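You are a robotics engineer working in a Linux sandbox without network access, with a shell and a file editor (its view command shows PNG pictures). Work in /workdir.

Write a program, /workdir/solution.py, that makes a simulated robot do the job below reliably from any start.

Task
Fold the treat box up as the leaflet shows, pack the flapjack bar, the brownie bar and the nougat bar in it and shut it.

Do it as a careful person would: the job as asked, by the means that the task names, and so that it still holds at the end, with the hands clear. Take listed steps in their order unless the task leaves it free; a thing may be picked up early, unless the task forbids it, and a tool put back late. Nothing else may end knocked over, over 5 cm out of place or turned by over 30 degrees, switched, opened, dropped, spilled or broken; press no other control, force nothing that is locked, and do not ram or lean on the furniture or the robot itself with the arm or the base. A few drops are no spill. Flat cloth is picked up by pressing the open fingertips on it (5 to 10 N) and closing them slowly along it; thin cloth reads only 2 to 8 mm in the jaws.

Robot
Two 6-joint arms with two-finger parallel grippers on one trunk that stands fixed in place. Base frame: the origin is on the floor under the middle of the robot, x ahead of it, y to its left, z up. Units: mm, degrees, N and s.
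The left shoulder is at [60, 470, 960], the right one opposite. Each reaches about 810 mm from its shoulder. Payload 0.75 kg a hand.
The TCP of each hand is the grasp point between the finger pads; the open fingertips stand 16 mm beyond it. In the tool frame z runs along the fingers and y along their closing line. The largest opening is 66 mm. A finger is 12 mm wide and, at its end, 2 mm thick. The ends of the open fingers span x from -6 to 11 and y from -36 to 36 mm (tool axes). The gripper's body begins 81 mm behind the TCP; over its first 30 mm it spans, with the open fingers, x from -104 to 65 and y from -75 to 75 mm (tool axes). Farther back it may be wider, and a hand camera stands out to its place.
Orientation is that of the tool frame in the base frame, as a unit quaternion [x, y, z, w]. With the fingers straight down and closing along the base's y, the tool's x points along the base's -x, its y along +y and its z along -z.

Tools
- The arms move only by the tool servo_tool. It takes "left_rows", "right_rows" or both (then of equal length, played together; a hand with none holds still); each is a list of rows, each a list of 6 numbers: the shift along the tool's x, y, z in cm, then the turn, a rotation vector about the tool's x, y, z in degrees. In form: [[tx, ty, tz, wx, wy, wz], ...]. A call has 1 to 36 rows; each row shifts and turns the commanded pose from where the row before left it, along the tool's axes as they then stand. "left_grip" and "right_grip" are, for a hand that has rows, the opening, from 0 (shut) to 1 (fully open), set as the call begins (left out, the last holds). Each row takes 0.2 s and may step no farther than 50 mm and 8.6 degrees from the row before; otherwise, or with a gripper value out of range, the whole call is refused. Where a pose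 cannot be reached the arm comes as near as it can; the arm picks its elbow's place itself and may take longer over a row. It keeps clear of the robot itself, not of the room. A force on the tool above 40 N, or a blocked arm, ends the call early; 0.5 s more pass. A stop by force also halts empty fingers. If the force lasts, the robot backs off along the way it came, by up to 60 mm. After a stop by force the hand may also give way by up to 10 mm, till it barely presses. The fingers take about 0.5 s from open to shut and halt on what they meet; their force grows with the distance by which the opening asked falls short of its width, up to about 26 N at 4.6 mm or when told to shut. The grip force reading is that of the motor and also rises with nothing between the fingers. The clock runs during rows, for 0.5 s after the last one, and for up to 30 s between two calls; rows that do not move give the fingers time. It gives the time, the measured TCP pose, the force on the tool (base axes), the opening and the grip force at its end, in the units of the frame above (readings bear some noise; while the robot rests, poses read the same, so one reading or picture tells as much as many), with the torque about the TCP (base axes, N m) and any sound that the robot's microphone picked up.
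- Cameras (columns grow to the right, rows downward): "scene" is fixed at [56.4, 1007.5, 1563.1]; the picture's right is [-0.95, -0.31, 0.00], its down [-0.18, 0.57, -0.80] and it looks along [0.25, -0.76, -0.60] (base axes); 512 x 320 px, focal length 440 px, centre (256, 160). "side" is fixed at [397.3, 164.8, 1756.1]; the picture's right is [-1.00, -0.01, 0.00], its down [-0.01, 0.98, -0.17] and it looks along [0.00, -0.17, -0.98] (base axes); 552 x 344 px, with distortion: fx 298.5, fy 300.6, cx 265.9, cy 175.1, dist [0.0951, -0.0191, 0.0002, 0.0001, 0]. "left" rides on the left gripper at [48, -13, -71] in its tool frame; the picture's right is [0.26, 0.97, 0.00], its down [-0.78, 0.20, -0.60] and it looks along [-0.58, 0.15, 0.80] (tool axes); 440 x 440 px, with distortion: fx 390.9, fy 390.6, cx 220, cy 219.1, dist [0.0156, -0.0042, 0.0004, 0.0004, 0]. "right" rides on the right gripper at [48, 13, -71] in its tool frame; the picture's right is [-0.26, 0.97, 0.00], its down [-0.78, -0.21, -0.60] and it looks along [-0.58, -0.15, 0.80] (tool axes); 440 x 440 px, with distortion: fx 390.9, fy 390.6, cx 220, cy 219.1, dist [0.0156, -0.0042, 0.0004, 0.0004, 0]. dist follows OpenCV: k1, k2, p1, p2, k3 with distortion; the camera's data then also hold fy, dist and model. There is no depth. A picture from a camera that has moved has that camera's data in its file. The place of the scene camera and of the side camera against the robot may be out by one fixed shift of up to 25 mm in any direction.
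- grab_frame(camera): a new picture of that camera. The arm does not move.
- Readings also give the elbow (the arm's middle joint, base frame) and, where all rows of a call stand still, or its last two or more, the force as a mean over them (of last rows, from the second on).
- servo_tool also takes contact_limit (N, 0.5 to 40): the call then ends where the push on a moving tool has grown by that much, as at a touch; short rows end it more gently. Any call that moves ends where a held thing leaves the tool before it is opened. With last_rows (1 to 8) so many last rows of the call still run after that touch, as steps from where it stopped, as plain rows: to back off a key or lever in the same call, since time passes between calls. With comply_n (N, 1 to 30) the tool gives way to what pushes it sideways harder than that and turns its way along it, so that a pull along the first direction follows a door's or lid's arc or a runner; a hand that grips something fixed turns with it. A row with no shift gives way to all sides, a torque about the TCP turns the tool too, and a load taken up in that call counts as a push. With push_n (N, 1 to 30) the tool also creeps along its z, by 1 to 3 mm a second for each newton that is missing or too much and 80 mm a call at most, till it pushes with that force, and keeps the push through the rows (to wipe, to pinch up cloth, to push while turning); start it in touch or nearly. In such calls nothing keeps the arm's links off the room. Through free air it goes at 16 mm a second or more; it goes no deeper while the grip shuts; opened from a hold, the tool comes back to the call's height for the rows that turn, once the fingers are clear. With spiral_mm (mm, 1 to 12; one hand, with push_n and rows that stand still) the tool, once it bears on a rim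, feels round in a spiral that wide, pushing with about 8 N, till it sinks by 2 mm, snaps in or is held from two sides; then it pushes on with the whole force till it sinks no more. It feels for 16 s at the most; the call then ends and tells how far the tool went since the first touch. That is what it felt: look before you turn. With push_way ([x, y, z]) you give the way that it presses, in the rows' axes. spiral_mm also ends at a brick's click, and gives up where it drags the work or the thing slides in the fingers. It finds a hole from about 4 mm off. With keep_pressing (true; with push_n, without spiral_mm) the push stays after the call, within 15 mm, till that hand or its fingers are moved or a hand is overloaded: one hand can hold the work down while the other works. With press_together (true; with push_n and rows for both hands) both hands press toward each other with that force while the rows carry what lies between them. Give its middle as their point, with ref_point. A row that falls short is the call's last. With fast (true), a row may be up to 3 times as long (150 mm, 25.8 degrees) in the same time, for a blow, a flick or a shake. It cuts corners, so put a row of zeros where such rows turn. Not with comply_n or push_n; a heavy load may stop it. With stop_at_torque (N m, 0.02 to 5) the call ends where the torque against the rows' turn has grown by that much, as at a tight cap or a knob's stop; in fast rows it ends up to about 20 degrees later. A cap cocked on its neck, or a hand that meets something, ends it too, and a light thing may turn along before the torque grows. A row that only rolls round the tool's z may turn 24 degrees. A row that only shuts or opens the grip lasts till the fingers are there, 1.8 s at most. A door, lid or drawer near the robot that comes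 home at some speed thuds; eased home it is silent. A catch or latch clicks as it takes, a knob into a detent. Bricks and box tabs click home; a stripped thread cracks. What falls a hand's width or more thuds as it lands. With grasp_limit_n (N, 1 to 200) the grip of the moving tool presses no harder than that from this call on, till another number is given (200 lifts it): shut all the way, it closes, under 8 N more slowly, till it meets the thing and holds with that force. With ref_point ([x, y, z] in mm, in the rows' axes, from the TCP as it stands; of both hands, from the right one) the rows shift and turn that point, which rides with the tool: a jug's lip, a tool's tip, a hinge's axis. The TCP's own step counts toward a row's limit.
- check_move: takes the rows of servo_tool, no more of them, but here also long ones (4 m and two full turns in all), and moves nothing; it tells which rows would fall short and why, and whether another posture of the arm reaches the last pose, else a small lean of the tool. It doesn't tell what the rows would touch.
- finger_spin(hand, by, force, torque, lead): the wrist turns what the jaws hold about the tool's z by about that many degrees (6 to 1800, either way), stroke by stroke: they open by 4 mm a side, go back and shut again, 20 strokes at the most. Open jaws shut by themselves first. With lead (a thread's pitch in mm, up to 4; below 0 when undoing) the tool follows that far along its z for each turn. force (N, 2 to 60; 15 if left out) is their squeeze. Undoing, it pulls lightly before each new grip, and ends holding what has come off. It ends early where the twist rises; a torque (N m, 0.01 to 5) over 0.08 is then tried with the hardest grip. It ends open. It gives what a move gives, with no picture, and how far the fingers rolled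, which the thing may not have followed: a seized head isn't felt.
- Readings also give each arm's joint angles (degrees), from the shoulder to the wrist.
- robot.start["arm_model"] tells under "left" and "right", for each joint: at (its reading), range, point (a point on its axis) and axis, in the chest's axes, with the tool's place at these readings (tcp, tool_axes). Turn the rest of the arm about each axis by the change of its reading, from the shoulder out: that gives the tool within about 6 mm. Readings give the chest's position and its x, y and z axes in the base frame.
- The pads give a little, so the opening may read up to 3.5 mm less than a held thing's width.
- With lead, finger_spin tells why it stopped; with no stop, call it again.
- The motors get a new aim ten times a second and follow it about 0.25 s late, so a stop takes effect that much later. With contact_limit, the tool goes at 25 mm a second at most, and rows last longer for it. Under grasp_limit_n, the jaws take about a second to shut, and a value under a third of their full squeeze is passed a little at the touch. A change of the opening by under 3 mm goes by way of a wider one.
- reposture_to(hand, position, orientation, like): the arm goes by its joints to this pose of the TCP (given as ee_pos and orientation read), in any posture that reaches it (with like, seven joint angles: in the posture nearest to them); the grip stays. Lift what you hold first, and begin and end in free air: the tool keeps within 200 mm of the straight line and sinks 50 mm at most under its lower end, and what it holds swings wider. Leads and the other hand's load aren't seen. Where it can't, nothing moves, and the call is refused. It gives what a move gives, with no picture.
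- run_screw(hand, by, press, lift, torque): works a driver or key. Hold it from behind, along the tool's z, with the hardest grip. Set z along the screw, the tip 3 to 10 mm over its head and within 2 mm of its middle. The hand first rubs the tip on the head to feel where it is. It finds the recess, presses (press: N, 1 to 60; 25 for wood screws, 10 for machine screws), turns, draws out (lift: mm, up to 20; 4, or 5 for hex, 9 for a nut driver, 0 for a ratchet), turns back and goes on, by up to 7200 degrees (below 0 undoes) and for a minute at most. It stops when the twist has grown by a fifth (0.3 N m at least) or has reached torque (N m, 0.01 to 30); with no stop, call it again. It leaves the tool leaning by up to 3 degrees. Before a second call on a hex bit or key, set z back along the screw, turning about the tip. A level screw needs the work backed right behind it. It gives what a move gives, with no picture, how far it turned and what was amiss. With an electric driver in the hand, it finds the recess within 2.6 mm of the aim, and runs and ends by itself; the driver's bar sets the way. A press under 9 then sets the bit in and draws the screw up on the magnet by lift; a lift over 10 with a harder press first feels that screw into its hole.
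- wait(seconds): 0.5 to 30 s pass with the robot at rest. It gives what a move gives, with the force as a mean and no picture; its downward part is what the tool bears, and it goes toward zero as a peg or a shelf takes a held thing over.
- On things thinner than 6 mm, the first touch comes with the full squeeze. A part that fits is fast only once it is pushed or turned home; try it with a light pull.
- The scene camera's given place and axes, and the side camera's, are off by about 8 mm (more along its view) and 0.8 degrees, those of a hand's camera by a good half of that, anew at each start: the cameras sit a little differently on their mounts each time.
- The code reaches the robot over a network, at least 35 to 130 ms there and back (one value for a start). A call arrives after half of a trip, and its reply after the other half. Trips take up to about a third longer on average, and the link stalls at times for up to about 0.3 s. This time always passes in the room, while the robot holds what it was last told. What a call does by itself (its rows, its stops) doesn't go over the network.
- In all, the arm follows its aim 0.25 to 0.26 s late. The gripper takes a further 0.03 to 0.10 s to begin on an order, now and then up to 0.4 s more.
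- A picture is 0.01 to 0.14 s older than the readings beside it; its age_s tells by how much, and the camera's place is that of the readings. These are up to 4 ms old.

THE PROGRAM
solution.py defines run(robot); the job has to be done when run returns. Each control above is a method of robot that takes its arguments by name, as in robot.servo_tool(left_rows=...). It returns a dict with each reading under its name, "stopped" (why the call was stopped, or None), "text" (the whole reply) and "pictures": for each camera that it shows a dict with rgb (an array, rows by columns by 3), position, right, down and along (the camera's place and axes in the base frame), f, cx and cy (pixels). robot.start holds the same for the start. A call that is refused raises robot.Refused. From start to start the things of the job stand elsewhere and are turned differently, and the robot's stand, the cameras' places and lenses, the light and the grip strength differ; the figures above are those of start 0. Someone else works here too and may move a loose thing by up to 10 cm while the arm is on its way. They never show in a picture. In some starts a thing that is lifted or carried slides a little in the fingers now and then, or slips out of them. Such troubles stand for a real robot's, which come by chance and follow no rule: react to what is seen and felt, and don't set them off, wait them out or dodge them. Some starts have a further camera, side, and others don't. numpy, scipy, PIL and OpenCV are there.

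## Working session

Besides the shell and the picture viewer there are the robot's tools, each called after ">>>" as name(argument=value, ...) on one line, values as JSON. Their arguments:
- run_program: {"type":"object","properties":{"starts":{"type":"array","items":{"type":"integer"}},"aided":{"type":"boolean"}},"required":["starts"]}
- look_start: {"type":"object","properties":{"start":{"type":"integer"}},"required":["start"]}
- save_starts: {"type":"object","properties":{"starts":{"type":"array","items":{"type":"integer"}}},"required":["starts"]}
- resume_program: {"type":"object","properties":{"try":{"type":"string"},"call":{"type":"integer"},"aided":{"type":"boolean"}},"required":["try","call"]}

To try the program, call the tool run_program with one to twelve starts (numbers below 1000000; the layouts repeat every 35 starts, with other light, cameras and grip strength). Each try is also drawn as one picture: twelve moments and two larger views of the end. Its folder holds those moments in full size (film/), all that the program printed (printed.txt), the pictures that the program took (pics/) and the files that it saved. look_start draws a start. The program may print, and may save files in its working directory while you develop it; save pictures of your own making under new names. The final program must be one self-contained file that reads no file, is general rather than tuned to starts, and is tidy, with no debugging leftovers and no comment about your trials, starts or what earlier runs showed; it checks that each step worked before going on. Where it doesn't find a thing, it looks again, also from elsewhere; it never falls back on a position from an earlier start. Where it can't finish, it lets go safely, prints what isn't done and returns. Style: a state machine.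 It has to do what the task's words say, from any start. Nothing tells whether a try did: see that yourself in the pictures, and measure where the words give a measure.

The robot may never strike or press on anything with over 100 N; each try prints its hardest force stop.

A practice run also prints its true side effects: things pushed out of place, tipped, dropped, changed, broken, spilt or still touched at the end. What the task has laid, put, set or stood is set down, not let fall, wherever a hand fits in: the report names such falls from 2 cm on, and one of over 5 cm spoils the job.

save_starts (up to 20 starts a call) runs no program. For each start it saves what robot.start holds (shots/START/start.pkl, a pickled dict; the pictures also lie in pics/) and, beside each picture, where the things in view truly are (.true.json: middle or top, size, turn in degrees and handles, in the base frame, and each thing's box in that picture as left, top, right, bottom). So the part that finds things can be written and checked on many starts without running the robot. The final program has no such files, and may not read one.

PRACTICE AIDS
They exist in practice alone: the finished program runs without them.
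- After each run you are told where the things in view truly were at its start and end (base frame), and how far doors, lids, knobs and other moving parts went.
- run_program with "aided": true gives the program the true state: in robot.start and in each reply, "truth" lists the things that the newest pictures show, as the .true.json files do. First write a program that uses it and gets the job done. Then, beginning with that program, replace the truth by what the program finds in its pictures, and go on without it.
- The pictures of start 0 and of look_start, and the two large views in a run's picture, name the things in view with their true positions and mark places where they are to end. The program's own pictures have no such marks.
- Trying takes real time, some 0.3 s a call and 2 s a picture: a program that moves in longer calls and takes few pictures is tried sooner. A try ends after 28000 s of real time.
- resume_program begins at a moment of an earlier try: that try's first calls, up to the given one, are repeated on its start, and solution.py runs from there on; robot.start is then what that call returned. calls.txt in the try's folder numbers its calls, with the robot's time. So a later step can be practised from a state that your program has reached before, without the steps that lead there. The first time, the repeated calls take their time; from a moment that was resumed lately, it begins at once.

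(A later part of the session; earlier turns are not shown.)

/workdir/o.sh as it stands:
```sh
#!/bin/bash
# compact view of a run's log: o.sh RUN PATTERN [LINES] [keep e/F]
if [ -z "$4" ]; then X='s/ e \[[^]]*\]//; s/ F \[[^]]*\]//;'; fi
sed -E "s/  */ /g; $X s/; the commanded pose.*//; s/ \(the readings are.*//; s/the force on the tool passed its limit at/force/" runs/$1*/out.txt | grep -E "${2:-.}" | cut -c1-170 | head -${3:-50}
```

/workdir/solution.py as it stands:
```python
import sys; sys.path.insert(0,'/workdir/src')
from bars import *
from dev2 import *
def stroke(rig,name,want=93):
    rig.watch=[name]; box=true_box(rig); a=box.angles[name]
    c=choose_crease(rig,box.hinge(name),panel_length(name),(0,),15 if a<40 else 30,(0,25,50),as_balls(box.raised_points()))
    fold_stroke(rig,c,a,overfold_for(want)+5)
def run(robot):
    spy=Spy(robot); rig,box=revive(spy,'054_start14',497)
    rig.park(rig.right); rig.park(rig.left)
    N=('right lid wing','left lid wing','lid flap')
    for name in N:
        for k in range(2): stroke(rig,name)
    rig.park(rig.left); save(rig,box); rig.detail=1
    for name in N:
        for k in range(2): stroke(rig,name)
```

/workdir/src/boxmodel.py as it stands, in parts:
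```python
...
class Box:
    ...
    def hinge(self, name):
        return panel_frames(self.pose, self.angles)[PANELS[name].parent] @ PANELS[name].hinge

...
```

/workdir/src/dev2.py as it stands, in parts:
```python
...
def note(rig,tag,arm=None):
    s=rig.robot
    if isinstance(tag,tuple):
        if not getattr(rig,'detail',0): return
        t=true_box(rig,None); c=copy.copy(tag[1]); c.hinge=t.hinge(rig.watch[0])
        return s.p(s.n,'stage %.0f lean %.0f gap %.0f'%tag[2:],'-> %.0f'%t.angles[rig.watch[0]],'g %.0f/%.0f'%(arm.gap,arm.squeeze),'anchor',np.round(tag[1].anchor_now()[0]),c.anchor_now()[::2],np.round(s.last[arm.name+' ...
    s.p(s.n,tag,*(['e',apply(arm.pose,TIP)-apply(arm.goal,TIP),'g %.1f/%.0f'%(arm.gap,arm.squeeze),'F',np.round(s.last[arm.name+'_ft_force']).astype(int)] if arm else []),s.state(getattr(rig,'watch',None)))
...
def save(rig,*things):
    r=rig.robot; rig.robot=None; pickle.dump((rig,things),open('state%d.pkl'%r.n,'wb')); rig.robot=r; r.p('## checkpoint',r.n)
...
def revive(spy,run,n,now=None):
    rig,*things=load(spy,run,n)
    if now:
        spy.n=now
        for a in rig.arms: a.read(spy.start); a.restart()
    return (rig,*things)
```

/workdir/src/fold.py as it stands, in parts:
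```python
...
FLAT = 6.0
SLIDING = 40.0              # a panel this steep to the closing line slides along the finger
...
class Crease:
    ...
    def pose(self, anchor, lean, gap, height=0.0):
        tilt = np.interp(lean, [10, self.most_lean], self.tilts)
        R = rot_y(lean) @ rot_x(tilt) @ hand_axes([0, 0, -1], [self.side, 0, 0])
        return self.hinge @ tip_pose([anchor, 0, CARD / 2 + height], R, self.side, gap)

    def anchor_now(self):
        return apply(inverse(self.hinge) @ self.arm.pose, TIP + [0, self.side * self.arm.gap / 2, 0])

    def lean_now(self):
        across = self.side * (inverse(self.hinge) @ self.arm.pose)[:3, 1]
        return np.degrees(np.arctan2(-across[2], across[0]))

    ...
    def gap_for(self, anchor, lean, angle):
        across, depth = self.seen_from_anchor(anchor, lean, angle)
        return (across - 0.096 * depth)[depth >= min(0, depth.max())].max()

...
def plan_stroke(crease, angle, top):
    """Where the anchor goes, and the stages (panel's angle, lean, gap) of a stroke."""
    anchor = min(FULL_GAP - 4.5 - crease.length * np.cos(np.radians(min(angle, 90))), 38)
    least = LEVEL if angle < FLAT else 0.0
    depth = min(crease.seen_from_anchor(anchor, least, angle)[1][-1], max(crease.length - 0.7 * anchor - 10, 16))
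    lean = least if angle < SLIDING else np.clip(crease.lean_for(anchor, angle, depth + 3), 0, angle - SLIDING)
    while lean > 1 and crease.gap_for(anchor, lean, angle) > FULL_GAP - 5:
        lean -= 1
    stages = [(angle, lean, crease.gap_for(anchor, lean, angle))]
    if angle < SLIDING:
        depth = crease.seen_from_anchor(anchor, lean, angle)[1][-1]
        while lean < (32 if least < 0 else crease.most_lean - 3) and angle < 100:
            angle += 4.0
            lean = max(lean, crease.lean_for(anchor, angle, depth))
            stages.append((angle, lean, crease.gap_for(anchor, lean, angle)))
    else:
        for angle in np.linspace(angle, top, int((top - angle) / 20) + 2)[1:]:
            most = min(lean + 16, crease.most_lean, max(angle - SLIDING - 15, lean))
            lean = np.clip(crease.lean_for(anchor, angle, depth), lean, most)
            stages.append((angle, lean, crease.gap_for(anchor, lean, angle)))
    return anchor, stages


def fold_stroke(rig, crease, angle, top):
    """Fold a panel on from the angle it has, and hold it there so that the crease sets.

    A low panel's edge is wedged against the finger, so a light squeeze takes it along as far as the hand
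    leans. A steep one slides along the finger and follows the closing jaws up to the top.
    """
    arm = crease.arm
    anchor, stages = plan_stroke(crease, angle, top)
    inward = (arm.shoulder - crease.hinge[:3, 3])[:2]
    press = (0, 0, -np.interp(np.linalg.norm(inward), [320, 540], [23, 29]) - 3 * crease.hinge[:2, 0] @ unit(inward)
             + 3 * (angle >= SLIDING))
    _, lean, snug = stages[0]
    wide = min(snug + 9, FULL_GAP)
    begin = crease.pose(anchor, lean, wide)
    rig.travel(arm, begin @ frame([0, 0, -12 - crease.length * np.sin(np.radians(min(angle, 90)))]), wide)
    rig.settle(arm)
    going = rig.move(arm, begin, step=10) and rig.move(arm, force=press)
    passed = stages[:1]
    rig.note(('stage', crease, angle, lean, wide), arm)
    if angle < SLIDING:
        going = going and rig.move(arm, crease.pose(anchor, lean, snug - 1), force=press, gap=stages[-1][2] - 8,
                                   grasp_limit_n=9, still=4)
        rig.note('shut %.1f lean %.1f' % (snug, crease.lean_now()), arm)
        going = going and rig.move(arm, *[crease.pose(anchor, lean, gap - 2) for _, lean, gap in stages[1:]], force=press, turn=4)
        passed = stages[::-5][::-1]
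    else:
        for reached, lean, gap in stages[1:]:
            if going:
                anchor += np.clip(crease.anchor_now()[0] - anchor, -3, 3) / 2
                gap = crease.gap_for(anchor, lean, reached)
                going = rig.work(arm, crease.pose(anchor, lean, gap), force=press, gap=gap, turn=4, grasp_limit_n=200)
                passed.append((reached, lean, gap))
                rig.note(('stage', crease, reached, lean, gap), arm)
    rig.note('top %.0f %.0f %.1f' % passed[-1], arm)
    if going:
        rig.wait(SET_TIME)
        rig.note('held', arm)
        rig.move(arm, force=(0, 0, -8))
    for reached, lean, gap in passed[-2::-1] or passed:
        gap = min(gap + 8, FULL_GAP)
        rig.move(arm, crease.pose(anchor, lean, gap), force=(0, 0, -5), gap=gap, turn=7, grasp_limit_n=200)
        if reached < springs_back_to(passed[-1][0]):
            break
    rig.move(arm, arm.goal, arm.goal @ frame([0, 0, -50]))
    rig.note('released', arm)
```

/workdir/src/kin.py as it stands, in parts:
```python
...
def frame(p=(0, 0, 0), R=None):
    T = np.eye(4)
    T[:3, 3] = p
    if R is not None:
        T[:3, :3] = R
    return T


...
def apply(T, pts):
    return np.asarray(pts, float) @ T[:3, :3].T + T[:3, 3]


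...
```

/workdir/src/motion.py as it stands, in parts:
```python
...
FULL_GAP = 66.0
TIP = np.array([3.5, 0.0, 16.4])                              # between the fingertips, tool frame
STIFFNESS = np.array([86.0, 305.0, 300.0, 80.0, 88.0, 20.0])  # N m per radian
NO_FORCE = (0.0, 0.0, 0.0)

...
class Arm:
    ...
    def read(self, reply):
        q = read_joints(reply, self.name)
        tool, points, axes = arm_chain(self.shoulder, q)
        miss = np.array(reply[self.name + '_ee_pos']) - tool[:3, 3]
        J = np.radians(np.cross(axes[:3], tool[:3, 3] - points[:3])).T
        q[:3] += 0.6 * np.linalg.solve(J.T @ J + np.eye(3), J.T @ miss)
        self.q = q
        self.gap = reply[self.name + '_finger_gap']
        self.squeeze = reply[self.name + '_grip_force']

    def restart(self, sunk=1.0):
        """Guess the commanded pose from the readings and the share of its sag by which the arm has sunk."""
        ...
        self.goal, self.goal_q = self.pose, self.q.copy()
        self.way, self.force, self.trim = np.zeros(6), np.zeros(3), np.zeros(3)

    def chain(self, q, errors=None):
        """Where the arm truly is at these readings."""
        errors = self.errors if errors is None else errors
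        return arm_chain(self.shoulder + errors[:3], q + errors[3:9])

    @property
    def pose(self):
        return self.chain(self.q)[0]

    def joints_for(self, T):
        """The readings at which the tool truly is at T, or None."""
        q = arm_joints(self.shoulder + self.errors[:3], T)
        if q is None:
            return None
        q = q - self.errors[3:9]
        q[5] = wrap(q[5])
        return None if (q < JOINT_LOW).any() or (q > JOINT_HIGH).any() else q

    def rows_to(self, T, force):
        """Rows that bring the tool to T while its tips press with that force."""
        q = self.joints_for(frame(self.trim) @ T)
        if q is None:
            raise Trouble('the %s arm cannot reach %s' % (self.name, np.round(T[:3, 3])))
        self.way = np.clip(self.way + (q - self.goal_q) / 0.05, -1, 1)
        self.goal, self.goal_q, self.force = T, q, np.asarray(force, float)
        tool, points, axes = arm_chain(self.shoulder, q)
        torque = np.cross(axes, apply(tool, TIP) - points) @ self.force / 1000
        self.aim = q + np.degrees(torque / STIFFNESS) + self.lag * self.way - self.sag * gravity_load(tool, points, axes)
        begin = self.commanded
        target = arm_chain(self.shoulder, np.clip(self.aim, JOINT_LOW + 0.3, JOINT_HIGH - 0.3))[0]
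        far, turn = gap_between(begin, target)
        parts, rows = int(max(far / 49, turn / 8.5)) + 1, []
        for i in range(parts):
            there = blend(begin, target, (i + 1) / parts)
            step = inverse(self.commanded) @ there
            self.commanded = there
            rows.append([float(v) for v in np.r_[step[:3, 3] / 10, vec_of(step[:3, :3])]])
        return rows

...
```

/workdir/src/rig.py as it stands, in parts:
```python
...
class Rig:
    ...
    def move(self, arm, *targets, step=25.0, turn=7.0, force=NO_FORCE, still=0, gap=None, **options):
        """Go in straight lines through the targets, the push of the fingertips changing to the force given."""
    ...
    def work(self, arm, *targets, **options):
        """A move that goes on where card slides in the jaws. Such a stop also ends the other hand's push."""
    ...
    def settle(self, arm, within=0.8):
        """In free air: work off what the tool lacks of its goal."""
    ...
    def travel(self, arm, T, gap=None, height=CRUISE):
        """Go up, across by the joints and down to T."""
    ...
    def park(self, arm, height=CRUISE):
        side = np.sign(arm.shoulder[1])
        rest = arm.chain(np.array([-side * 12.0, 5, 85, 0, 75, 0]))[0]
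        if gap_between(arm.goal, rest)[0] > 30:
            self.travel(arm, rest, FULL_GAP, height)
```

>>> resume_program(try="054_start14", call=497, aided=true)

```text
start 14: the program ran to its end; ended at 1404 s after 199 calls; force stops 0; side effects: none; picture: runs/057_start14/film.png
truly, at the start (base frame, mm): treat box middle [433.0, 75.0, 741.0], turned 14.0 degrees; flapjack bar middle [312.0, -231.0, 750.0], turned -88.0 degrees; treat box inside top [433.0, 77.0, 743.0], turned 14.0 degrees; brownie bar middle [421.0, -257.0, 750.0], turned 89.0 degrees; nougat bar middle [629.0, -224.0, 749.0], turned -50.0 degrees; treat box left side middle [316.0, 46.0, 741.0], turned to 0.0 degrees (shut 90.0, open 0.0); treat box left back ear middle [289.0, 153.0, 741.0], turned to 0.0 degrees (shut 90.0, open 0.0); treat box back wall middle [406.0, 183.0, 741.0], turned to -0.0 degrees (shut 90.0, open 0.0); treat box left front ear middle [344.0, -63.0, 741.0], turned to -0.0 degrees (shut 90.0, open 0.0); treat box front wall middle [461.0, -32.0, 741.0], turned to -0.0 degrees (shut 90.0, open 0.0); treat box wall top middle [467.0, -59.0, 741.0], turned to -0.0 degrees (shut 90.0, open 0.0); treat box left lid wing middle [272.0, 261.0, 741.0], turned to 0.0 degrees (shut 90.0, open 0.0); treat box right side middle [550.0, 105.0, 741.0], turned to 0.0 degrees (shut 90.0, open 0.0); treat box inner wall middle [474.0, -85.0, 741.0], turned to 0.0 degrees (shut 90.0, open 0.0); treat box lid middle [380.0, 285.0, 741.0], turned to 0.0 degrees (shut 90.0, open 0.0); treat box right back ear middle [523.0, 212.0, 741.0], turned to 0.0 degrees (shut 90.0, open 0.0)
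truly, at the end (base frame, mm): treat box middle [422.0, 18.0, 742.0], turned 8.0 degrees; flapjack bar middle [312.0, -231.0, 750.0], turned -88.0 degrees; treat box inside top [422.0, 20.0, 743.0], turned 8.0 degrees; brownie bar middle [421.0, -257.0, 750.0], turned 89.0 degrees; nougat bar middle [629.0, -224.0, 749.0], turned -50.0 degrees; treat box lid flap middle [382.0, 312.0, 761.0], turned to 92.0 degrees (shut 90.0, open 0.0); treat box lid middle [393.0, 232.0, 741.0], turned to 0.0 degrees (shut 90.0, open 0.0); treat box right lid wing middle [490.0, 249.0, 759.0], turned to 71.0 degrees (shut 90.0, open 0.0); treat box left lid wing middle [283.0, 221.0, 742.0], turned to 0.6 degrees (shut 90.0, open 0.0); treat box back wall middle [407.0, 128.0, 742.0], turned to -0.0 degrees (shut 90.0, open 0.0); thumb screw middle [465.0, 465.0, 763.0], turned 90.0 degrees; treat box right back ear middle [480.0, 111.0, 766.0], turned to 87.8 degrees (shut 90.0, open 0.0); treat box left back ear middle [341.0, 93.0, 766.0], turned to 85.9 degrees (shut 90.0, open 0.0); thumb screw middle [525.0, 465.0, 763.0], turned 90.0 degrees; parts pad middle [465.0, 540.0, 750.0], turned -90.0 degrees; face plate middle [390.0, 570.0, 761.0], turned -90.0 degrees
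truly, parts that move: treat box left side turns from 90 (shut) to 0 (open) degrees: 0 at the start, 0 to 89.2 on the way, 89.1 at the end; treat box left back ear turns from 90 (shut) to 0 (open) degrees: 0 at the start, 0 to 86.5 on the way, 85.9 at the end; treat box back wall turns from 90 (shut) to 0 (open) degrees: -0 at the start, -0.3 to -0 on the way, -0 at the end; treat box left front ear turns from 90 (shut) to 0 (open) degrees: -0 at the start, -0 to -0 on the way, -0 at the end; treat box front wall turns from 90 (shut) to 0 (open) degrees: -0 at the start, -0 to 89.4 on the way, 89.4 at the end; treat box wall top turns from 90 (shut) to 0 (open) degrees: -0 at the start, -0 to 88.1 on the way, 88.1 at the end; treat box left lid wing turns from 90 (shut) to 0 (open) degrees: 0 at the start, 0 to 0.9 on the way, 0.6 at the end; treat box right side turns from 90 (shut) to 0 (open) degrees: 0 at the start, 0 to 89.1 on the way, 89.1 at the end
```

```bash
cd /workdir; ./o.sh 057 "stage|released|##|!!" 70
```

```text
513 released g 65.9/0 [413, 62] 1 RW=2
528 released g 65.9/0 [412, 63] 1 RW=20
543 released g 65.5/0 [416, 62] 1 LW=0
558 released g 65.9/0 [419, 61] 1 LW=0
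573 released g 65.9/0 [420, 55] 1 flap=29
589 released g 65.9/0 [423, 51] 2 flap=63
## checkpoint 591
598 stage 20 lean 0 gap 66 -> 20 g 65/0 anchor 23.0 [22.9 0.9] [ 1 0 25]
606 released g 65.9/0 [422, 52] 2 RW=60
613 stage 60 lean 7 gap 66 -> 60 g 66/0 anchor 38.0 [38.4 1.1] [ 5 -3 23]
614 stage 77 lean 22 gap 57 -> 80 g 57/0 anchor 39.0 [39. 1.9] [ 9 -4 12]
615 stage 95 lean 29 gap 49 -> 93 g 48/0 anchor 38.0 [36.2 2.4] [ 9 -3 10]
616 stage 112 lean 35 gap 39 -> 102 g 38/0 anchor 38.0 [30.2 2.5] [ 8 -4 11]
617 stage 129 lean 37 gap 29 -> 108 g 28/0 anchor 36.0 [21.3 1.9] [ 4 0 22]
618 stage 146 lean 37 gap 21 -> 118 g 19/0 anchor 35.0 [20.2 2.1] [ 3 0 20]
 !! 619 ['stopped in row 1 (left hand): the held thing left the tool
620 stage 164 lean 37 gap 11 -> 115 g 9/0 anchor 37.0 [4.2 2.3] [ 4 2 14]
627 released g 56.5/0 [404, 47] 7 RW=71
635 stage 1 lean -2 gap 66 -> 1 g 66/0 anchor 20.0 [20.1 0.1] [-2 0 27]
642 released g 65.9/0 [407, 45] 7 LW=1
650 stage 1 lean -2 gap 66 -> 1 g 66/0 anchor 21.0 [20.6 0.3] [-3 2 27]
657 released g 65.9/0 [410, 44] 7 LW=1
665 stage 63 lean 11 gap 66 -> 63 g 66/0 anchor 39.0 [38.9 0.7] [ 1 -2 18]
666 stage 80 lean 23 gap 56 -> 81 g 55/0 anchor 36.0 [38.3 1.2] [-6 6 18]
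667 stage 96 lean 30 gap 47 -> 95 g 45/0 anchor 33.0 [33.9 1.2] [-7 6 19]
668 stage 113 lean 34 gap 36 -> 106 g 35/0 anchor 30.0 [28.6 1.7] [-6 7 19]
669 stage 130 lean 37 gap 26 -> 117 g 24/0 anchor 28.0 [24.1 1.9] [-8 8 19]
670 stage 147 lean 37 gap 18 -> 129 g 17/0 anchor 26.0 [22.3 1.5] [-8 8 21]
671 stage 164 lean 37 gap 9 -> 150 g 10/4 anchor 24.0 [20.5 1.8] [-9 9 20]
679 released g 63.7/0 [416, 31] 7 flap=89
685 stage 89 lean 23 gap 59 -> 89 g 59/0 anchor 38.0 [38.3 0.8] [-1 -2 18]
686 stage 107 lean 33 gap 41 -> 101 g 39/0 anchor 28.0 [30.3 1.7] [-8 10 18]
687 stage 126 lean 36 gap 29 -> 119 g 27/0 anchor 26.0 [28.1 1.4] [-9 10 19]
688 stage 145 lean 36 gap 20 -> 133 g 19/0 anchor 25.0 [25.8 1.5] [-9 11 20]
689 stage 164 lean 36 gap 10 -> 154 g 10/2 anchor 23.0 [23.5 1.5] [-8 11 20]
696 released g 58.3/0 [422, 18] 8 flap=92
```

```bash
cd /workdir; ./o.sh 057 "shut|top" 16 1 | cut -c1-100; grep -E "^ *(534|535|536|537|538)[ :.]" runs/057_start14/calls.txt | cut -c1-330
```

```text
507 shut 61.6 lean -1.8 e [ 2.1 -1.3 -0.9] g 61.6/9 F [11 -4 14] [415, 62] 0 RW=0
508 top 52 32 54.9 e [-5.1 -0. -3.5] g 46.1/0 F [ 2 -1 16] [413, 63] 1 RW=2
522 shut 61.5 lean -1.9 e [ 0.2 -0.2 -1.1] g 63.4/8 F [12 -5 14] [413, 62] 1 RW=2
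523 top 58 35 53.5 e [-5.9 1.3 -3.9] g 44.3/0 F [ 4 -3 15] [413, 63] 1 RW=20
537 shut 61.6 lean -2.2 e [-0.1 0.4 -1.1] g 58.3/9 F [-7 4 26] [413, 62] 1 LW=1
538 top 56 35 53.9 e [ 1. -0.4 -3.8] g 43.9/0 F [-8 3 18] [412, 62] 1 LW=0
552 shut 61.6 lean -2.6 e [-1.8 1.5 -0.9] g 57.2/7 F [-4 2 23] [416, 62] 1 LW=0
553 top 56 35 53.8 e [-1.5 1. -4.1] g 43.9/0 F [-7 3 20] [415, 62] 1 LW=0
567 shut 61.6 lean -2.5 e [-1.6 2.3 -1. ] g 59.0/9 F [-6 3 26] [419, 62] 1 flap=1
568 top 57 34 53.7 e [-1.3 3.9 -1.7] g 51.8/6 F [-8 6 25] [419, 62] 1 flap=55
582 shut 60.6 lean 0.0 e [-3.2 -0.5 -1. ] g 59.8/9 F [-6 3 22] [420, 55] 1 flap=29
583 top 101 39 37.2 e [-2.4 -2. -4.2] g 27.0/0 F [-5 4 19] [420, 55] 1 flap=115
599 shut 61.0 lean 0.2 e [ 0.5 -0. -1.2] g 59.8/10 F [10 -4 15] [423, 51] 2 RW=22
600 top 96 47 40.5 e [-0.7 0.9 -4.5] g 32.0/0 F [ 4 -1 23] [422, 52] 2 RW=104
 !! 619 ['stopped in row 1 (left hand): the held thing left the tool
620 top 164 37 10.5 e [-1.9 2.7 -2.1] g 8.6/0 F [ 4 2 14] [408, 49] 7 RW=115
534 1159.3 s servo_tool
535 1160.3 s servo_tool
536 1161.5 s servo_tool
537 1163.0 s servo_tool
538 1166.9 s servo_tool
```

```bash
cd /workdir; python3 - <<'E'
s=open('src/motion.py').read()
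s=s.replace("""        torque = np.cross(axes, apply(tool, TIP) - points) @ self.force / 1000
""","""        levers = np.cross(axes, apply(tool, TIP) - points) / 1000
        friction = np.linalg.lstsq(np.c_[levers, axes], STIFFNESS * np.radians(self.lag * self.way), rcond=0.01)[0][:3]
        torque = levers @ [*self.force[:2], max(self.force[2], min(-MOST_FELT - friction[2], -15))]
        self.felt = -(np.linalg.lstsq(levers, torque, rcond=None)[0] + friction)
""").replace("NO_FORCE = ","MOST_FELT = 32.0                                              # N downward, well short of the robot's stop\nNO_FORCE = ")
open('src/motion.py','w').write(s)
s=open('src/fold.py').read()
a=s.index("    inward = (arm.shoulder"); b=s.index("    _, lean, snug = stages[0]")
s=s[:a]+"    press = crease.hinge[:3, :3] @ (3, 0, -32)\n"+s[b:]
s=s.replace("""                anchor += np.clip(crease.anchor_now()[0] - anchor, -3, 3) / 2
                gap = crease.gap_for(anchor, lean, reached)
""","")
s=s.replace("max(crease.length - 0.7 * anchor - 10, 16))","max(crease.length - 0.7 * anchor - 5, 10))").replace("int((top - angle) / 20) + 2","int((top - angle) / 11) + 2")
s=s.replace("""        going = going and rig.move(arm, *[crease.pose(anchor, lean, gap - 2) for _, lean, gap in stages[1:]], force=press, turn=4)
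""","""        easing = [(angle, lean + by, snug) for by in (0.3, 0.7, 1.4)]
        going = going and rig.move(arm, *[crease.pose(anchor, lean, gap - 2) for _, lean, gap in easing + stages[1:]], force=press, turn=4)
""").replace("for reached, lean, gap in passed[-2::-1] or passed:","for reached, lean, gap in passed[-2::-1 - (angle >= SLIDING)] or passed:")
open('src/fold.py','w').write(s)
s=open('src/dev2.py').read()
s=s.replace("c.anchor_now()[::2],","c.anchor_now()[::2],np.round(arm.felt).astype(int),")
open('src/dev2.py','w').write(s)
s=open('solution.py').read()
s=s[:s.index("    rig.park(rig.left); save")]+"""    rig.park(rig.left); save(rig,box); rig.detail=1
    for name in N: stroke(rig,name)
"""
open('solution.py','w').write(s)
E
```

```text
(no output)
```

>>> resume_program(try="054_start14", call=497, aided=true)

```text
start 14: the program ran to its end; ended at 1346 s after 146 calls; force stops 0; side effects: none; picture: runs/058_start14/film.png
truly, at the start (base frame, mm): treat box middle [433.0, 75.0, 741.0], turned 14.0 degrees; flapjack bar middle [312.0, -231.0, 750.0], turned -88.0 degrees; treat box inside top [433.0, 77.0, 743.0], turned 14.0 degrees; brownie bar middle [421.0, -257.0, 750.0], turned 89.0 degrees; nougat bar middle [629.0, -224.0, 749.0], turned -50.0 degrees; treat box left side middle [316.0, 46.0, 741.0], turned to 0.0 degrees (shut 90.0, open 0.0); treat box left back ear middle [289.0, 153.0, 741.0], turned to 0.0 degrees (shut 90.0, open 0.0); treat box back wall middle [406.0, 183.0, 741.0], turned to -0.0 degrees (shut 90.0, open 0.0); treat box left front ear middle [344.0, -63.0, 741.0], turned to -0.0 degrees (shut 90.0, open 0.0); treat box front wall middle [461.0, -32.0, 741.0], turned to -0.0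 degrees (shut 90.0, open 0.0); treat box wall top middle [467.0, -59.0, 741.0], turned to -0.0 degrees (shut 90.0, open 0.0); treat box left lid wing middle [272.0, 261.0, 741.0], turned to 0.0 degrees (shut 90.0, open 0.0); treat box right side middle [550.0, 105.0, 741.0], turned to 0.0 degrees (shut 90.0, open 0.0); treat box inner wall middle [474.0, -85.0, 741.0], turned to 0.0 degrees (shut 90.0, open 0.0); treat box lid middle [380.0, 285.0, 741.0], turned to 0.0 degrees (shut 90.0, open 0.0); treat box right back ear middle [523.0, 212.0, 741.0], turned to 0.0 degrees (shut 90.0, open 0.0)
truly, at the end (base frame, mm): treat box middle [422.0, 41.0, 742.0], turned 1.0 degrees; flapjack bar middle [312.0, -231.0, 750.0], turned -88.0 degrees; treat box inside top [422.0, 43.0, 743.0], turned 1.0 degrees; brownie bar middle [421.0, -257.0, 750.0], turned 89.0 degrees; nougat bar middle [629.0, -224.0, 749.0], turned -50.0 degrees; treat box lid flap middle [417.0, 338.0, 761.0], turned to 93.3 degrees (shut 90.0, open 0.0); treat box lid middle [419.0, 258.0, 741.0], turned to 0.0 degrees (shut 90.0, open 0.0); treat box right lid wing middle [518.0, 262.0, 758.0], turned to 64.9 degrees (shut 90.0, open 0.0); treat box left lid wing middle [319.0, 259.0, 758.0], turned to 64.6 degrees (shut 90.0, open 0.0); treat box back wall middle [420.0, 152.0, 742.0], turned to -0.0 degrees (shut 90.0, open 0.0); thumb screw middle [465.0, 465.0, 763.0], turned 90.0 degrees; treat box right back ear middle [490.0, 127.0, 766.0], turned to 88.0 degrees (shut 90.0, open 0.0); treat box left back ear middle [351.0, 125.0, 766.0], turned to 86.1 degrees (shut 90.0, open 0.0); thumb screw middle [525.0, 465.0, 763.0], turned 90.0 degrees; parts pad middle [465.0, 540.0, 750.0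], turned -90.0 degrees; face plate middle [390.0, 570.0, 761.0], turned -90.0 degrees
truly, parts that move: treat box left side turns from 90 (shut) to 0 (open) degrees: 0 at the start, 0 to 89.2 on the way, 89.1 at the end; treat box left back ear turns from 90 (shut) to 0 (open) degrees: 0 at the start, 0 to 86.5 on the way, 86.1 at the end; treat box back wall turns from 90 (shut) to 0 (open) degrees: -0 at the start, -0.3 to -0 on the way, -0 at the end; treat box left front ear turns from 90 (shut) to 0 (open) degrees: -0 at the start, -0 to -0 on the way, -0 at the end; treat box front wall turns from 90 (shut) to 0 (open) degrees: -0 at the start, -0 to 89.4 on the way, 89.4 at the end; treat box wall top turns from 90 (shut) to 0 (open) degrees: -0 at the start, -0 to 88.1 on the way, 88.1 at the end; treat box left lid wing turns from 90 (shut) to 0 (open) degrees: 0 at the start, 0 to 114 on the way, 64.6 at the end; treat box right side turns from 90 (shut) to 0 (open) degrees: 0 at the start, 0 to 89.1 on the way, 89.1 at the end
```

```bash
cd /workdir; ./o.sh 058 "stage|released|##|!!|shut" 70
```

```text
506 shut 61.6 lean -2.1 g 60.5/9 [415, 62] 0 RW=0
512 released g 65.9/0 [412, 62] 1 RW=2
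521 shut 61.4 lean -2.0 g 61.9/7 [413, 62] 0 RW=2
527 released g 65.9/0 [409, 63] 1 RW=21
536 shut 61.6 lean -2.0 g 59.0/9 [409, 63] 1 LW=1
542 released g 65.5/0 [412, 62] 0 LW=1
550 shut 61.6 lean -2.5 g 58.3/9 [413, 61] 0 LW=1
556 released g 65.9/0 [415, 61] 0 LW=29
565 shut 61.6 lean -2.4 g 59.8/9 [415, 61] 0 flap=0
571 released g 65.9/0 [417, 59] 0 flap=8
580 shut 61.5 lean -0.0 g 60.5/9 [417, 59] 0 flap=9
586 released g 65.9/0 [416, 49] 1 flap=45
## checkpoint 588
595 stage 21 lean 0 gap 66 -> 21 g 66/0 anchor 24.0 [23.9 0.7] [ 7 -2 32] [ 6 -3 23]
596 shut 60.9 lean 0.2 g 60.8/6 [416, 49] 1 RW=22
603 released g 65.9/0 [414, 50] 1 RW=65
611 stage 29 lean 0 gap 66 -> 29 g 66/0 anchor 26.0 [26.3 0.8] [-1 -3 32] [-2 0 15]
612 shut 60.6 lean 0.4 g 59.8/8 [414, 50] 1 LW=30
619 released g 65.9/0 [420, 48] 1 LW=65
625 stage 45 lean 1 gap 66 -> 45 g 66/0 anchor 34.0 [33.7 1.2] [ 3 2 32] [ 1 1 20]
626 stage 56 lean 1 gap 55 -> 55 g 54/0 anchor 31.0 [33. 1.] [-18 11 32] [-6 6 20]
627 stage 67 lean 12 gap 54 -> 66 g 54/0 anchor 31.0 [32.8 1.2] [-18 13 32] [-8 7 21]
628 stage 78 lean 23 gap 52 -> 78 g 51/0 anchor 31.0 [32.5 1.3] [-18 15 32] [-7 7 21]
629 stage 88 lean 33 gap 49 -> 90 g 48/0 anchor 31.0 [32.6 1.3] [-17 16 32] [-8 8 22]
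630 stage 99 lean 39 gap 44 -> 101 g 43/0 anchor 31.0 [32.4 1.5] [-17 17 32] [-7 9 21]
631 stage 110 lean 44 gap 39 -> 111 g 36/0 anchor 29.0 [31.3 1.2] [-17 18 32] [-8 10 21]
632 stage 121 lean 48 gap 32 -> 121 g 30/0 anchor 28.0 [30.1 1.8] [-18 19 32] [-9 12 21]
633 stage 131 lean 50 gap 25 -> 132 g 23/0 anchor 28.0 [29.2 1.9] [-18 19 32] [-8 10 21]
634 stage 142 lean 50 gap 19 -> 141 g 17/0 anchor 28.0 [28.9 1.9] [-17 19 32] [-7 10 19]
635 stage 153 lean 50 gap 14 -> 153 g 12/0 anchor 28.0 [28. 2.] [-18 20 32] [-5 8 19]
636 stage 164 lean 50 gap 8 -> 162 g 7/14 anchor 27.0 [26. 2.3] [-18 20 32] [-7 12 19]
643 released g 57.2/0 [422, 41] 1 flap=93
```

```bash
cd /workdir; python3 - <<'E'
s=open('src/motion.py').read()
a=s.index("        levers = np.cross"); b=s.index("        self.aim = q + np.degrees")
s=s[:a]+"        torque = np.cross(axes, apply(tool, TIP) - points) @ self.force / 1000\n"+s[b:]
a=s.index("MOST_FELT = "); b=s.index("NO_FORCE = ")
s=s[:a]+"FIRM = 28.0                                                   # N, as read: well short of the robot's stop\n"+s[b:]
s=s.replace("""        self.squeeze = reply[self.name + '_grip_force']
""","""        self.squeeze = reply[self.name + '_grip_force']
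        self.felt = np.array(reply[self.name + '_ft_force'])
""").replace('''    def joints_for(''','''    @property
    def firm(self):
        """The present push, with its downward part set right by what is felt."""
        return np.r_[self.force[:2], np.clip(self.force[2] + 0.8 * (self.felt[2] - FIRM), -44, -18)]

    def joints_for(''')
open('src/motion.py','w').write(s)
s=open('src/fold.py').read()
a=s.index("    press = crease.hinge[:3, :3]"); b=s.index("    rig.note('top ")
s=s[:a]+'''    _, lean, snug = stages[0]
    wide = min(snug + 9, FULL_GAP)
    begin = crease.pose(anchor - 1, lean, wide)
    rig.travel(arm, begin @ frame([0, 0, -12 - crease.length * np.sin(np.radians(min(angle, 90)))]), wide)
    rig.settle(arm)
    going = rig.move(arm, begin, step=10) and rig.move(arm, crease.pose(anchor, lean, wide), force=crease.hinge[:3, :3] @ (3, 0, -24))
    rig.note(('stage', crease, angle, lean, wide), arm)
    going = going and rig.move(arm, force=arm.firm) and rig.move(arm, force=arm.firm)
    passed = stages[:1]
    rig.note(('stage', crease, angle, lean, wide), arm)
    if angle < SLIDING:
        shut = stages[-1][2] - 10
        going = going and rig.move(arm, crease.pose(anchor, lean, snug - 1), force=arm.force, gap=shut, grasp_limit_n=9, still=4)
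        rig.note('shut %.1f lean %.1f' % (snug, crease.lean_now()), arm)
        easing = [(angle, lean + by, snug) for by in (0, 0, 0.3, 0.7, 1.4)]
        going = going and rig.move(arm, *[crease.pose(anchor, lean, gap - 2) for _, lean, gap in easing + stages[1:]],
                                   force=arm.firm, turn=4, gap=shut, grasp_limit_n=np.interp(angle, (FLAT, 20), (13, 9)))
        passed = stages[::-5][::-1]
    else:
        for reached, lean, gap in stages[1:]:
            if going:
                going = rig.work(arm, crease.pose(anchor, lean, gap), force=arm.firm, gap=gap, turn=4, grasp_limit_n=200)
                passed.append((reached, lean, gap))
                rig.note(('stage', crease, reached, lean, gap), arm)
'''+s[b:]
open('src/fold.py','w').write(s)
s=open('src/dev2.py').read()
s=s.replace("np.round(arm.felt).astype(int),","round(arm.force[2]),")
open('src/dev2.py','w').write(s)
s=open('solution.py').read()
s=s.replace("    N=(","    rig.detail=1\n    N=(").replace("revive(spy,'054_start14',497)","revive(spy,'054_start14',497); [a.read(spy.start) for a in rig.arms]")
open('solution.py','w').write(s)
E
```

```text
(no output)
```

>>> resume_program(try="054_start14", call=497, aided=true)

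```text
start 14: the program ran to its end; ended at 1377 s after 178 calls; force stops 0; side effects: none; picture: runs/059_start14/film.png
truly, at the start (base frame, mm): treat box middle [433.0, 75.0, 741.0], turned 14.0 degrees; flapjack bar middle [312.0, -231.0, 750.0], turned -88.0 degrees; treat box inside top [433.0, 77.0, 743.0], turned 14.0 degrees; brownie bar middle [421.0, -257.0, 750.0], turned 89.0 degrees; nougat bar middle [629.0, -224.0, 749.0], turned -50.0 degrees; treat box left side middle [316.0, 46.0, 741.0], turned to 0.0 degrees (shut 90.0, open 0.0); treat box left back ear middle [289.0, 153.0, 741.0], turned to 0.0 degrees (shut 90.0, open 0.0); treat box back wall middle [406.0, 183.0, 741.0], turned to -0.0 degrees (shut 90.0, open 0.0); treat box left front ear middle [344.0, -63.0, 741.0], turned to -0.0 degrees (shut 90.0, open 0.0); treat box front wall middle [461.0, -32.0, 741.0], turned to -0.0 degrees (shut 90.0, open 0.0); treat box wall top middle [467.0, -59.0, 741.0], turned to -0.0 degrees (shut 90.0, open 0.0); treat box left lid wing middle [272.0, 261.0, 741.0], turned to 0.0 degrees (shut 90.0, open 0.0); treat box right side middle [550.0, 105.0, 741.0], turned to 0.0 degrees (shut 90.0, open 0.0); treat box inner wall middle [474.0, -85.0, 741.0], turned to 0.0 degrees (shut 90.0, open 0.0); treat box lid middle [380.0, 285.0, 741.0], turned to 0.0 degrees (shut 90.0, open 0.0); treat box right back ear middle [523.0, 212.0, 741.0], turned to 0.0 degrees (shut 90.0, open 0.0)
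truly, at the end (base frame, mm): treat box middle [429.0, 34.0, 742.0], turned -3.0 degrees; flapjack bar middle [312.0, -231.0, 750.0], turned -88.0 degrees; treat box inside top [429.0, 35.0, 743.0], turned -3.0 degrees; brownie bar middle [421.0, -257.0, 750.0], turned 89.0 degrees; nougat bar middle [629.0, -224.0, 749.0], turned -50.0 degrees; treat box lid flap middle [444.0, 328.0, 761.0], turned to 99.1 degrees (shut 90.0, open 0.0); treat box lid middle [440.0, 249.0, 741.0], turned to 0.0 degrees (shut 90.0, open 0.0); treat box right lid wing middle [530.0, 248.0, 760.0], turned to 98.6 degrees (shut 90.0, open 0.0); treat box left lid wing middle [351.0, 257.0, 760.0], turned to 98.8 degrees (shut 90.0, open 0.0); treat box back wall middle [435.0, 144.0, 742.0], turned to -0.0 degrees (shut 90.0, open 0.0); treat box right back ear middle [503.0, 114.0, 766.0], turned to 88.1 degrees (shut 90.0, open 0.0); treat box left back ear middle [363.0, 122.0, 766.0], turned to 86.2 degrees (shut 90.0, open 0.0); thumb screw middle [465.0, 465.0, 763.0], turned 90.0 degrees; thumb screw middle [525.0, 465.0, 763.0], turned 90.0 degrees; parts pad middle [465.0, 540.0, 750.0], turned -90.0 degrees; treat box right side middle [525.0, 28.0, 766.0], turned to 89.1 degrees (shut 90.0, open 0.0)
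truly, parts that move: treat box left side turns from 90 (shut) to 0 (open) degrees: 0 at the start, 0 to 89.2 on the way, 89.1 at the end; treat box left back ear turns from 90 (shut) to 0 (open) degrees: 0 at the start, 0 to 86.5 on the way, 86.2 at the end; treat box back wall turns from 90 (shut) to 0 (open) degrees: -0 at the start, -0.2 to -0 on the way, -0 at the end; treat box left front ear turns from 90 (shut) to 0 (open) degrees: -0 at the start, -0 to -0 on the way, -0 at the end; treat box front wall turns from 90 (shut) to 0 (open) degrees: -0 at the start, -0 to 89.4 on the way, 89.4 at the end; treat box wall top turns from 90 (shut) to 0 (open) degrees: -0 at the start, -0 to 88.1 on the way, 88.1 at the end; treat box left lid wing turns from 90 (shut) to 0 (open) degrees: 0 at the start, 0 to 166.9 on the way, 98.8 at the end; treat box right side turns from 90 (shut) to 0 (open) degrees: 0 at the start, 0 to 89.1 on the way, 89.1 at the end
```

```bash
cd /workdir; ./o.sh 059 "stage ([0-9]|164|1[12].) |released|##|!!|shut|top" 70 1 | sed -E 's/released e.*F \[[^]]*\]/released/'
```

```text
506 stage 0 lean -2 gap 66 -> 0 g 66/0 anchor 22.0 [22.4 1.7] -24 [ 9 -3 10]
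508 stage 0 lean -2 gap 66 -> 0 g 66/0 anchor 22.0 [22.1 1.4] -44 [ 4 -1 24]
509 shut 61.6 lean -1.8 e [ 2.1 -1.4 -1.1] g 62.3/8 F [10 -2 24] [415, 62] 0 RW=0
510 top 52 32 54.9 e [-0.4 -0.2 -2.7] g 49.0/10 F [10 -3 20] [410, 63] 1 RW=47
515 released [407, 61] 2 RW=22
526 shut 60.9 lean -0.0 e [ 0.2 0.1 -1.7] g 58.3/9 F [13 -4 26] [405, 61] 2 RW=23
527 top 102 48 37.3 e [-3.4 0.1 -6.8] g 24.8/0 F [ 2 2 38] [405, 61] 2 RW=120
533 released [405, 61] 2 RW=70
538 stage 0 lean -2 gap 66 -> 0 g 65/0 anchor 22.0 [21. 0.5] -24 [-7 2 26]
540 stage 0 lean -2 gap 66 -> 0 g 65/0 anchor 22.0 [21.1 0.5] -25 [-8 2 27]
541 shut 61.6 lean -2.1 e [ 0.3 1. -0.9] g 59.8/9 F [-10 2 27] [405, 61] 2 LW=1
542 top 56 35 53.9 e [-1.4 0.1 -1.6] g 51.1/10 F [-12 3 28] [405, 61] 2 LW=56
547 released [413, 58] 1 LW=28
558 shut 60.7 lean 0.4 e [-1.4 1. -1. ] g 57.2/9 F [-7 2 26] [413, 58] 1 LW=29
559 top 100 40 37.8 e [ 0.5 0.2 -4.7] g 27.0/0 F [-8 3 24] [413, 58] 1 LW=114
565 released [421, 52] -3 LW=65
572 stage 1 lean -2 gap 66 -> 1 g 66/1 anchor 21.0 [21. 0.6] -24 [-2 4 21]
574 stage 1 lean -2 gap 66 -> 1 g 66/1 anchor 21.0 [20.9 0.3] -33 [-2 4 26]
575 shut 61.5 lean -2.5 e [ 0.7 4. -1.3] g 64.8/6 F [-2 6 27] [421, 53] -3 flap=1
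576 top 57 34 53.6 e [ 1.1 5.9 -2. ] g 50.0/9 F [-6 9 31] [421, 55] -3 flap=54
581 released [421, 40] -3 flap=26
591 shut 60.8 lean -0.3 e [-0.4 0.9 -1.4] g 57.2/5 F [-3 4 24] [421, 40] -3 flap=26
592 top 102 43 37.4 e [ 0. -0.7 -5.6] g 25.2/0 F [-6 8 27] [421, 40] -3 flap=117
598 released [423, 35] -2 flap=67
## checkpoint 600
613 stage 111 lean 43 gap 41 -> 116 g 39/0 anchor 40.0 [38.6 1.1] -41 [ 3 2 33]
614 stage 122 lean 46 gap 35 -> 126 g 33/0 anchor 40.0 [38. 1.3] -37 [ 1 3 34]
618 stage 164 lean 50 gap 10 -> 167 g 7/0 anchor 37.0 [35. 1.9] -33 [ 7 -1 27]
618 top 164 50 9.7 e [ 0.6 2.8 -3.1] g 7.2/0 F [ 7 -1 27] [421, 36] -2 RW=167
625 released [420, 35] -2 RW=99
639 stage 120 lean 46 gap 36 -> 123 g 32/0 anchor 34.0 [35. 1.4] -31 [-15 5 28]
643 stage 164 lean 50 gap 10 -> 167 g 6/0 anchor 32.0 [32.7 1.7] -29 [-18 6 28]
643 top 164 50 9.7 e [-5. -0.4 -2.9] g 6.5/0 F [-18 6 28] [420, 35] -2 LW=167
650 released [428, 32] -3 LW=99
663 stage 110 lean 42 gap 42 -> 114 g 38/0 anchor 35.0 [36.4 1.1] -32 [-10 9 28]
664 stage 121 lean 45 gap 35 -> 125 g 32/0 anchor 35.0 [35.9 1.3] -32 [-9 9 29]
668 stage 164 lean 49 gap 9 -> 167 g 7/0 anchor 32.0 [33.4 1.5] -30 [-10 12 29]
668 top 164 49 9.4 e [-0.6 4.8 -2.8] g 6.8/0 F [-10 12 29] [428, 33] -3 flap=167
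675 released [429, 34] -3 flap=99
```

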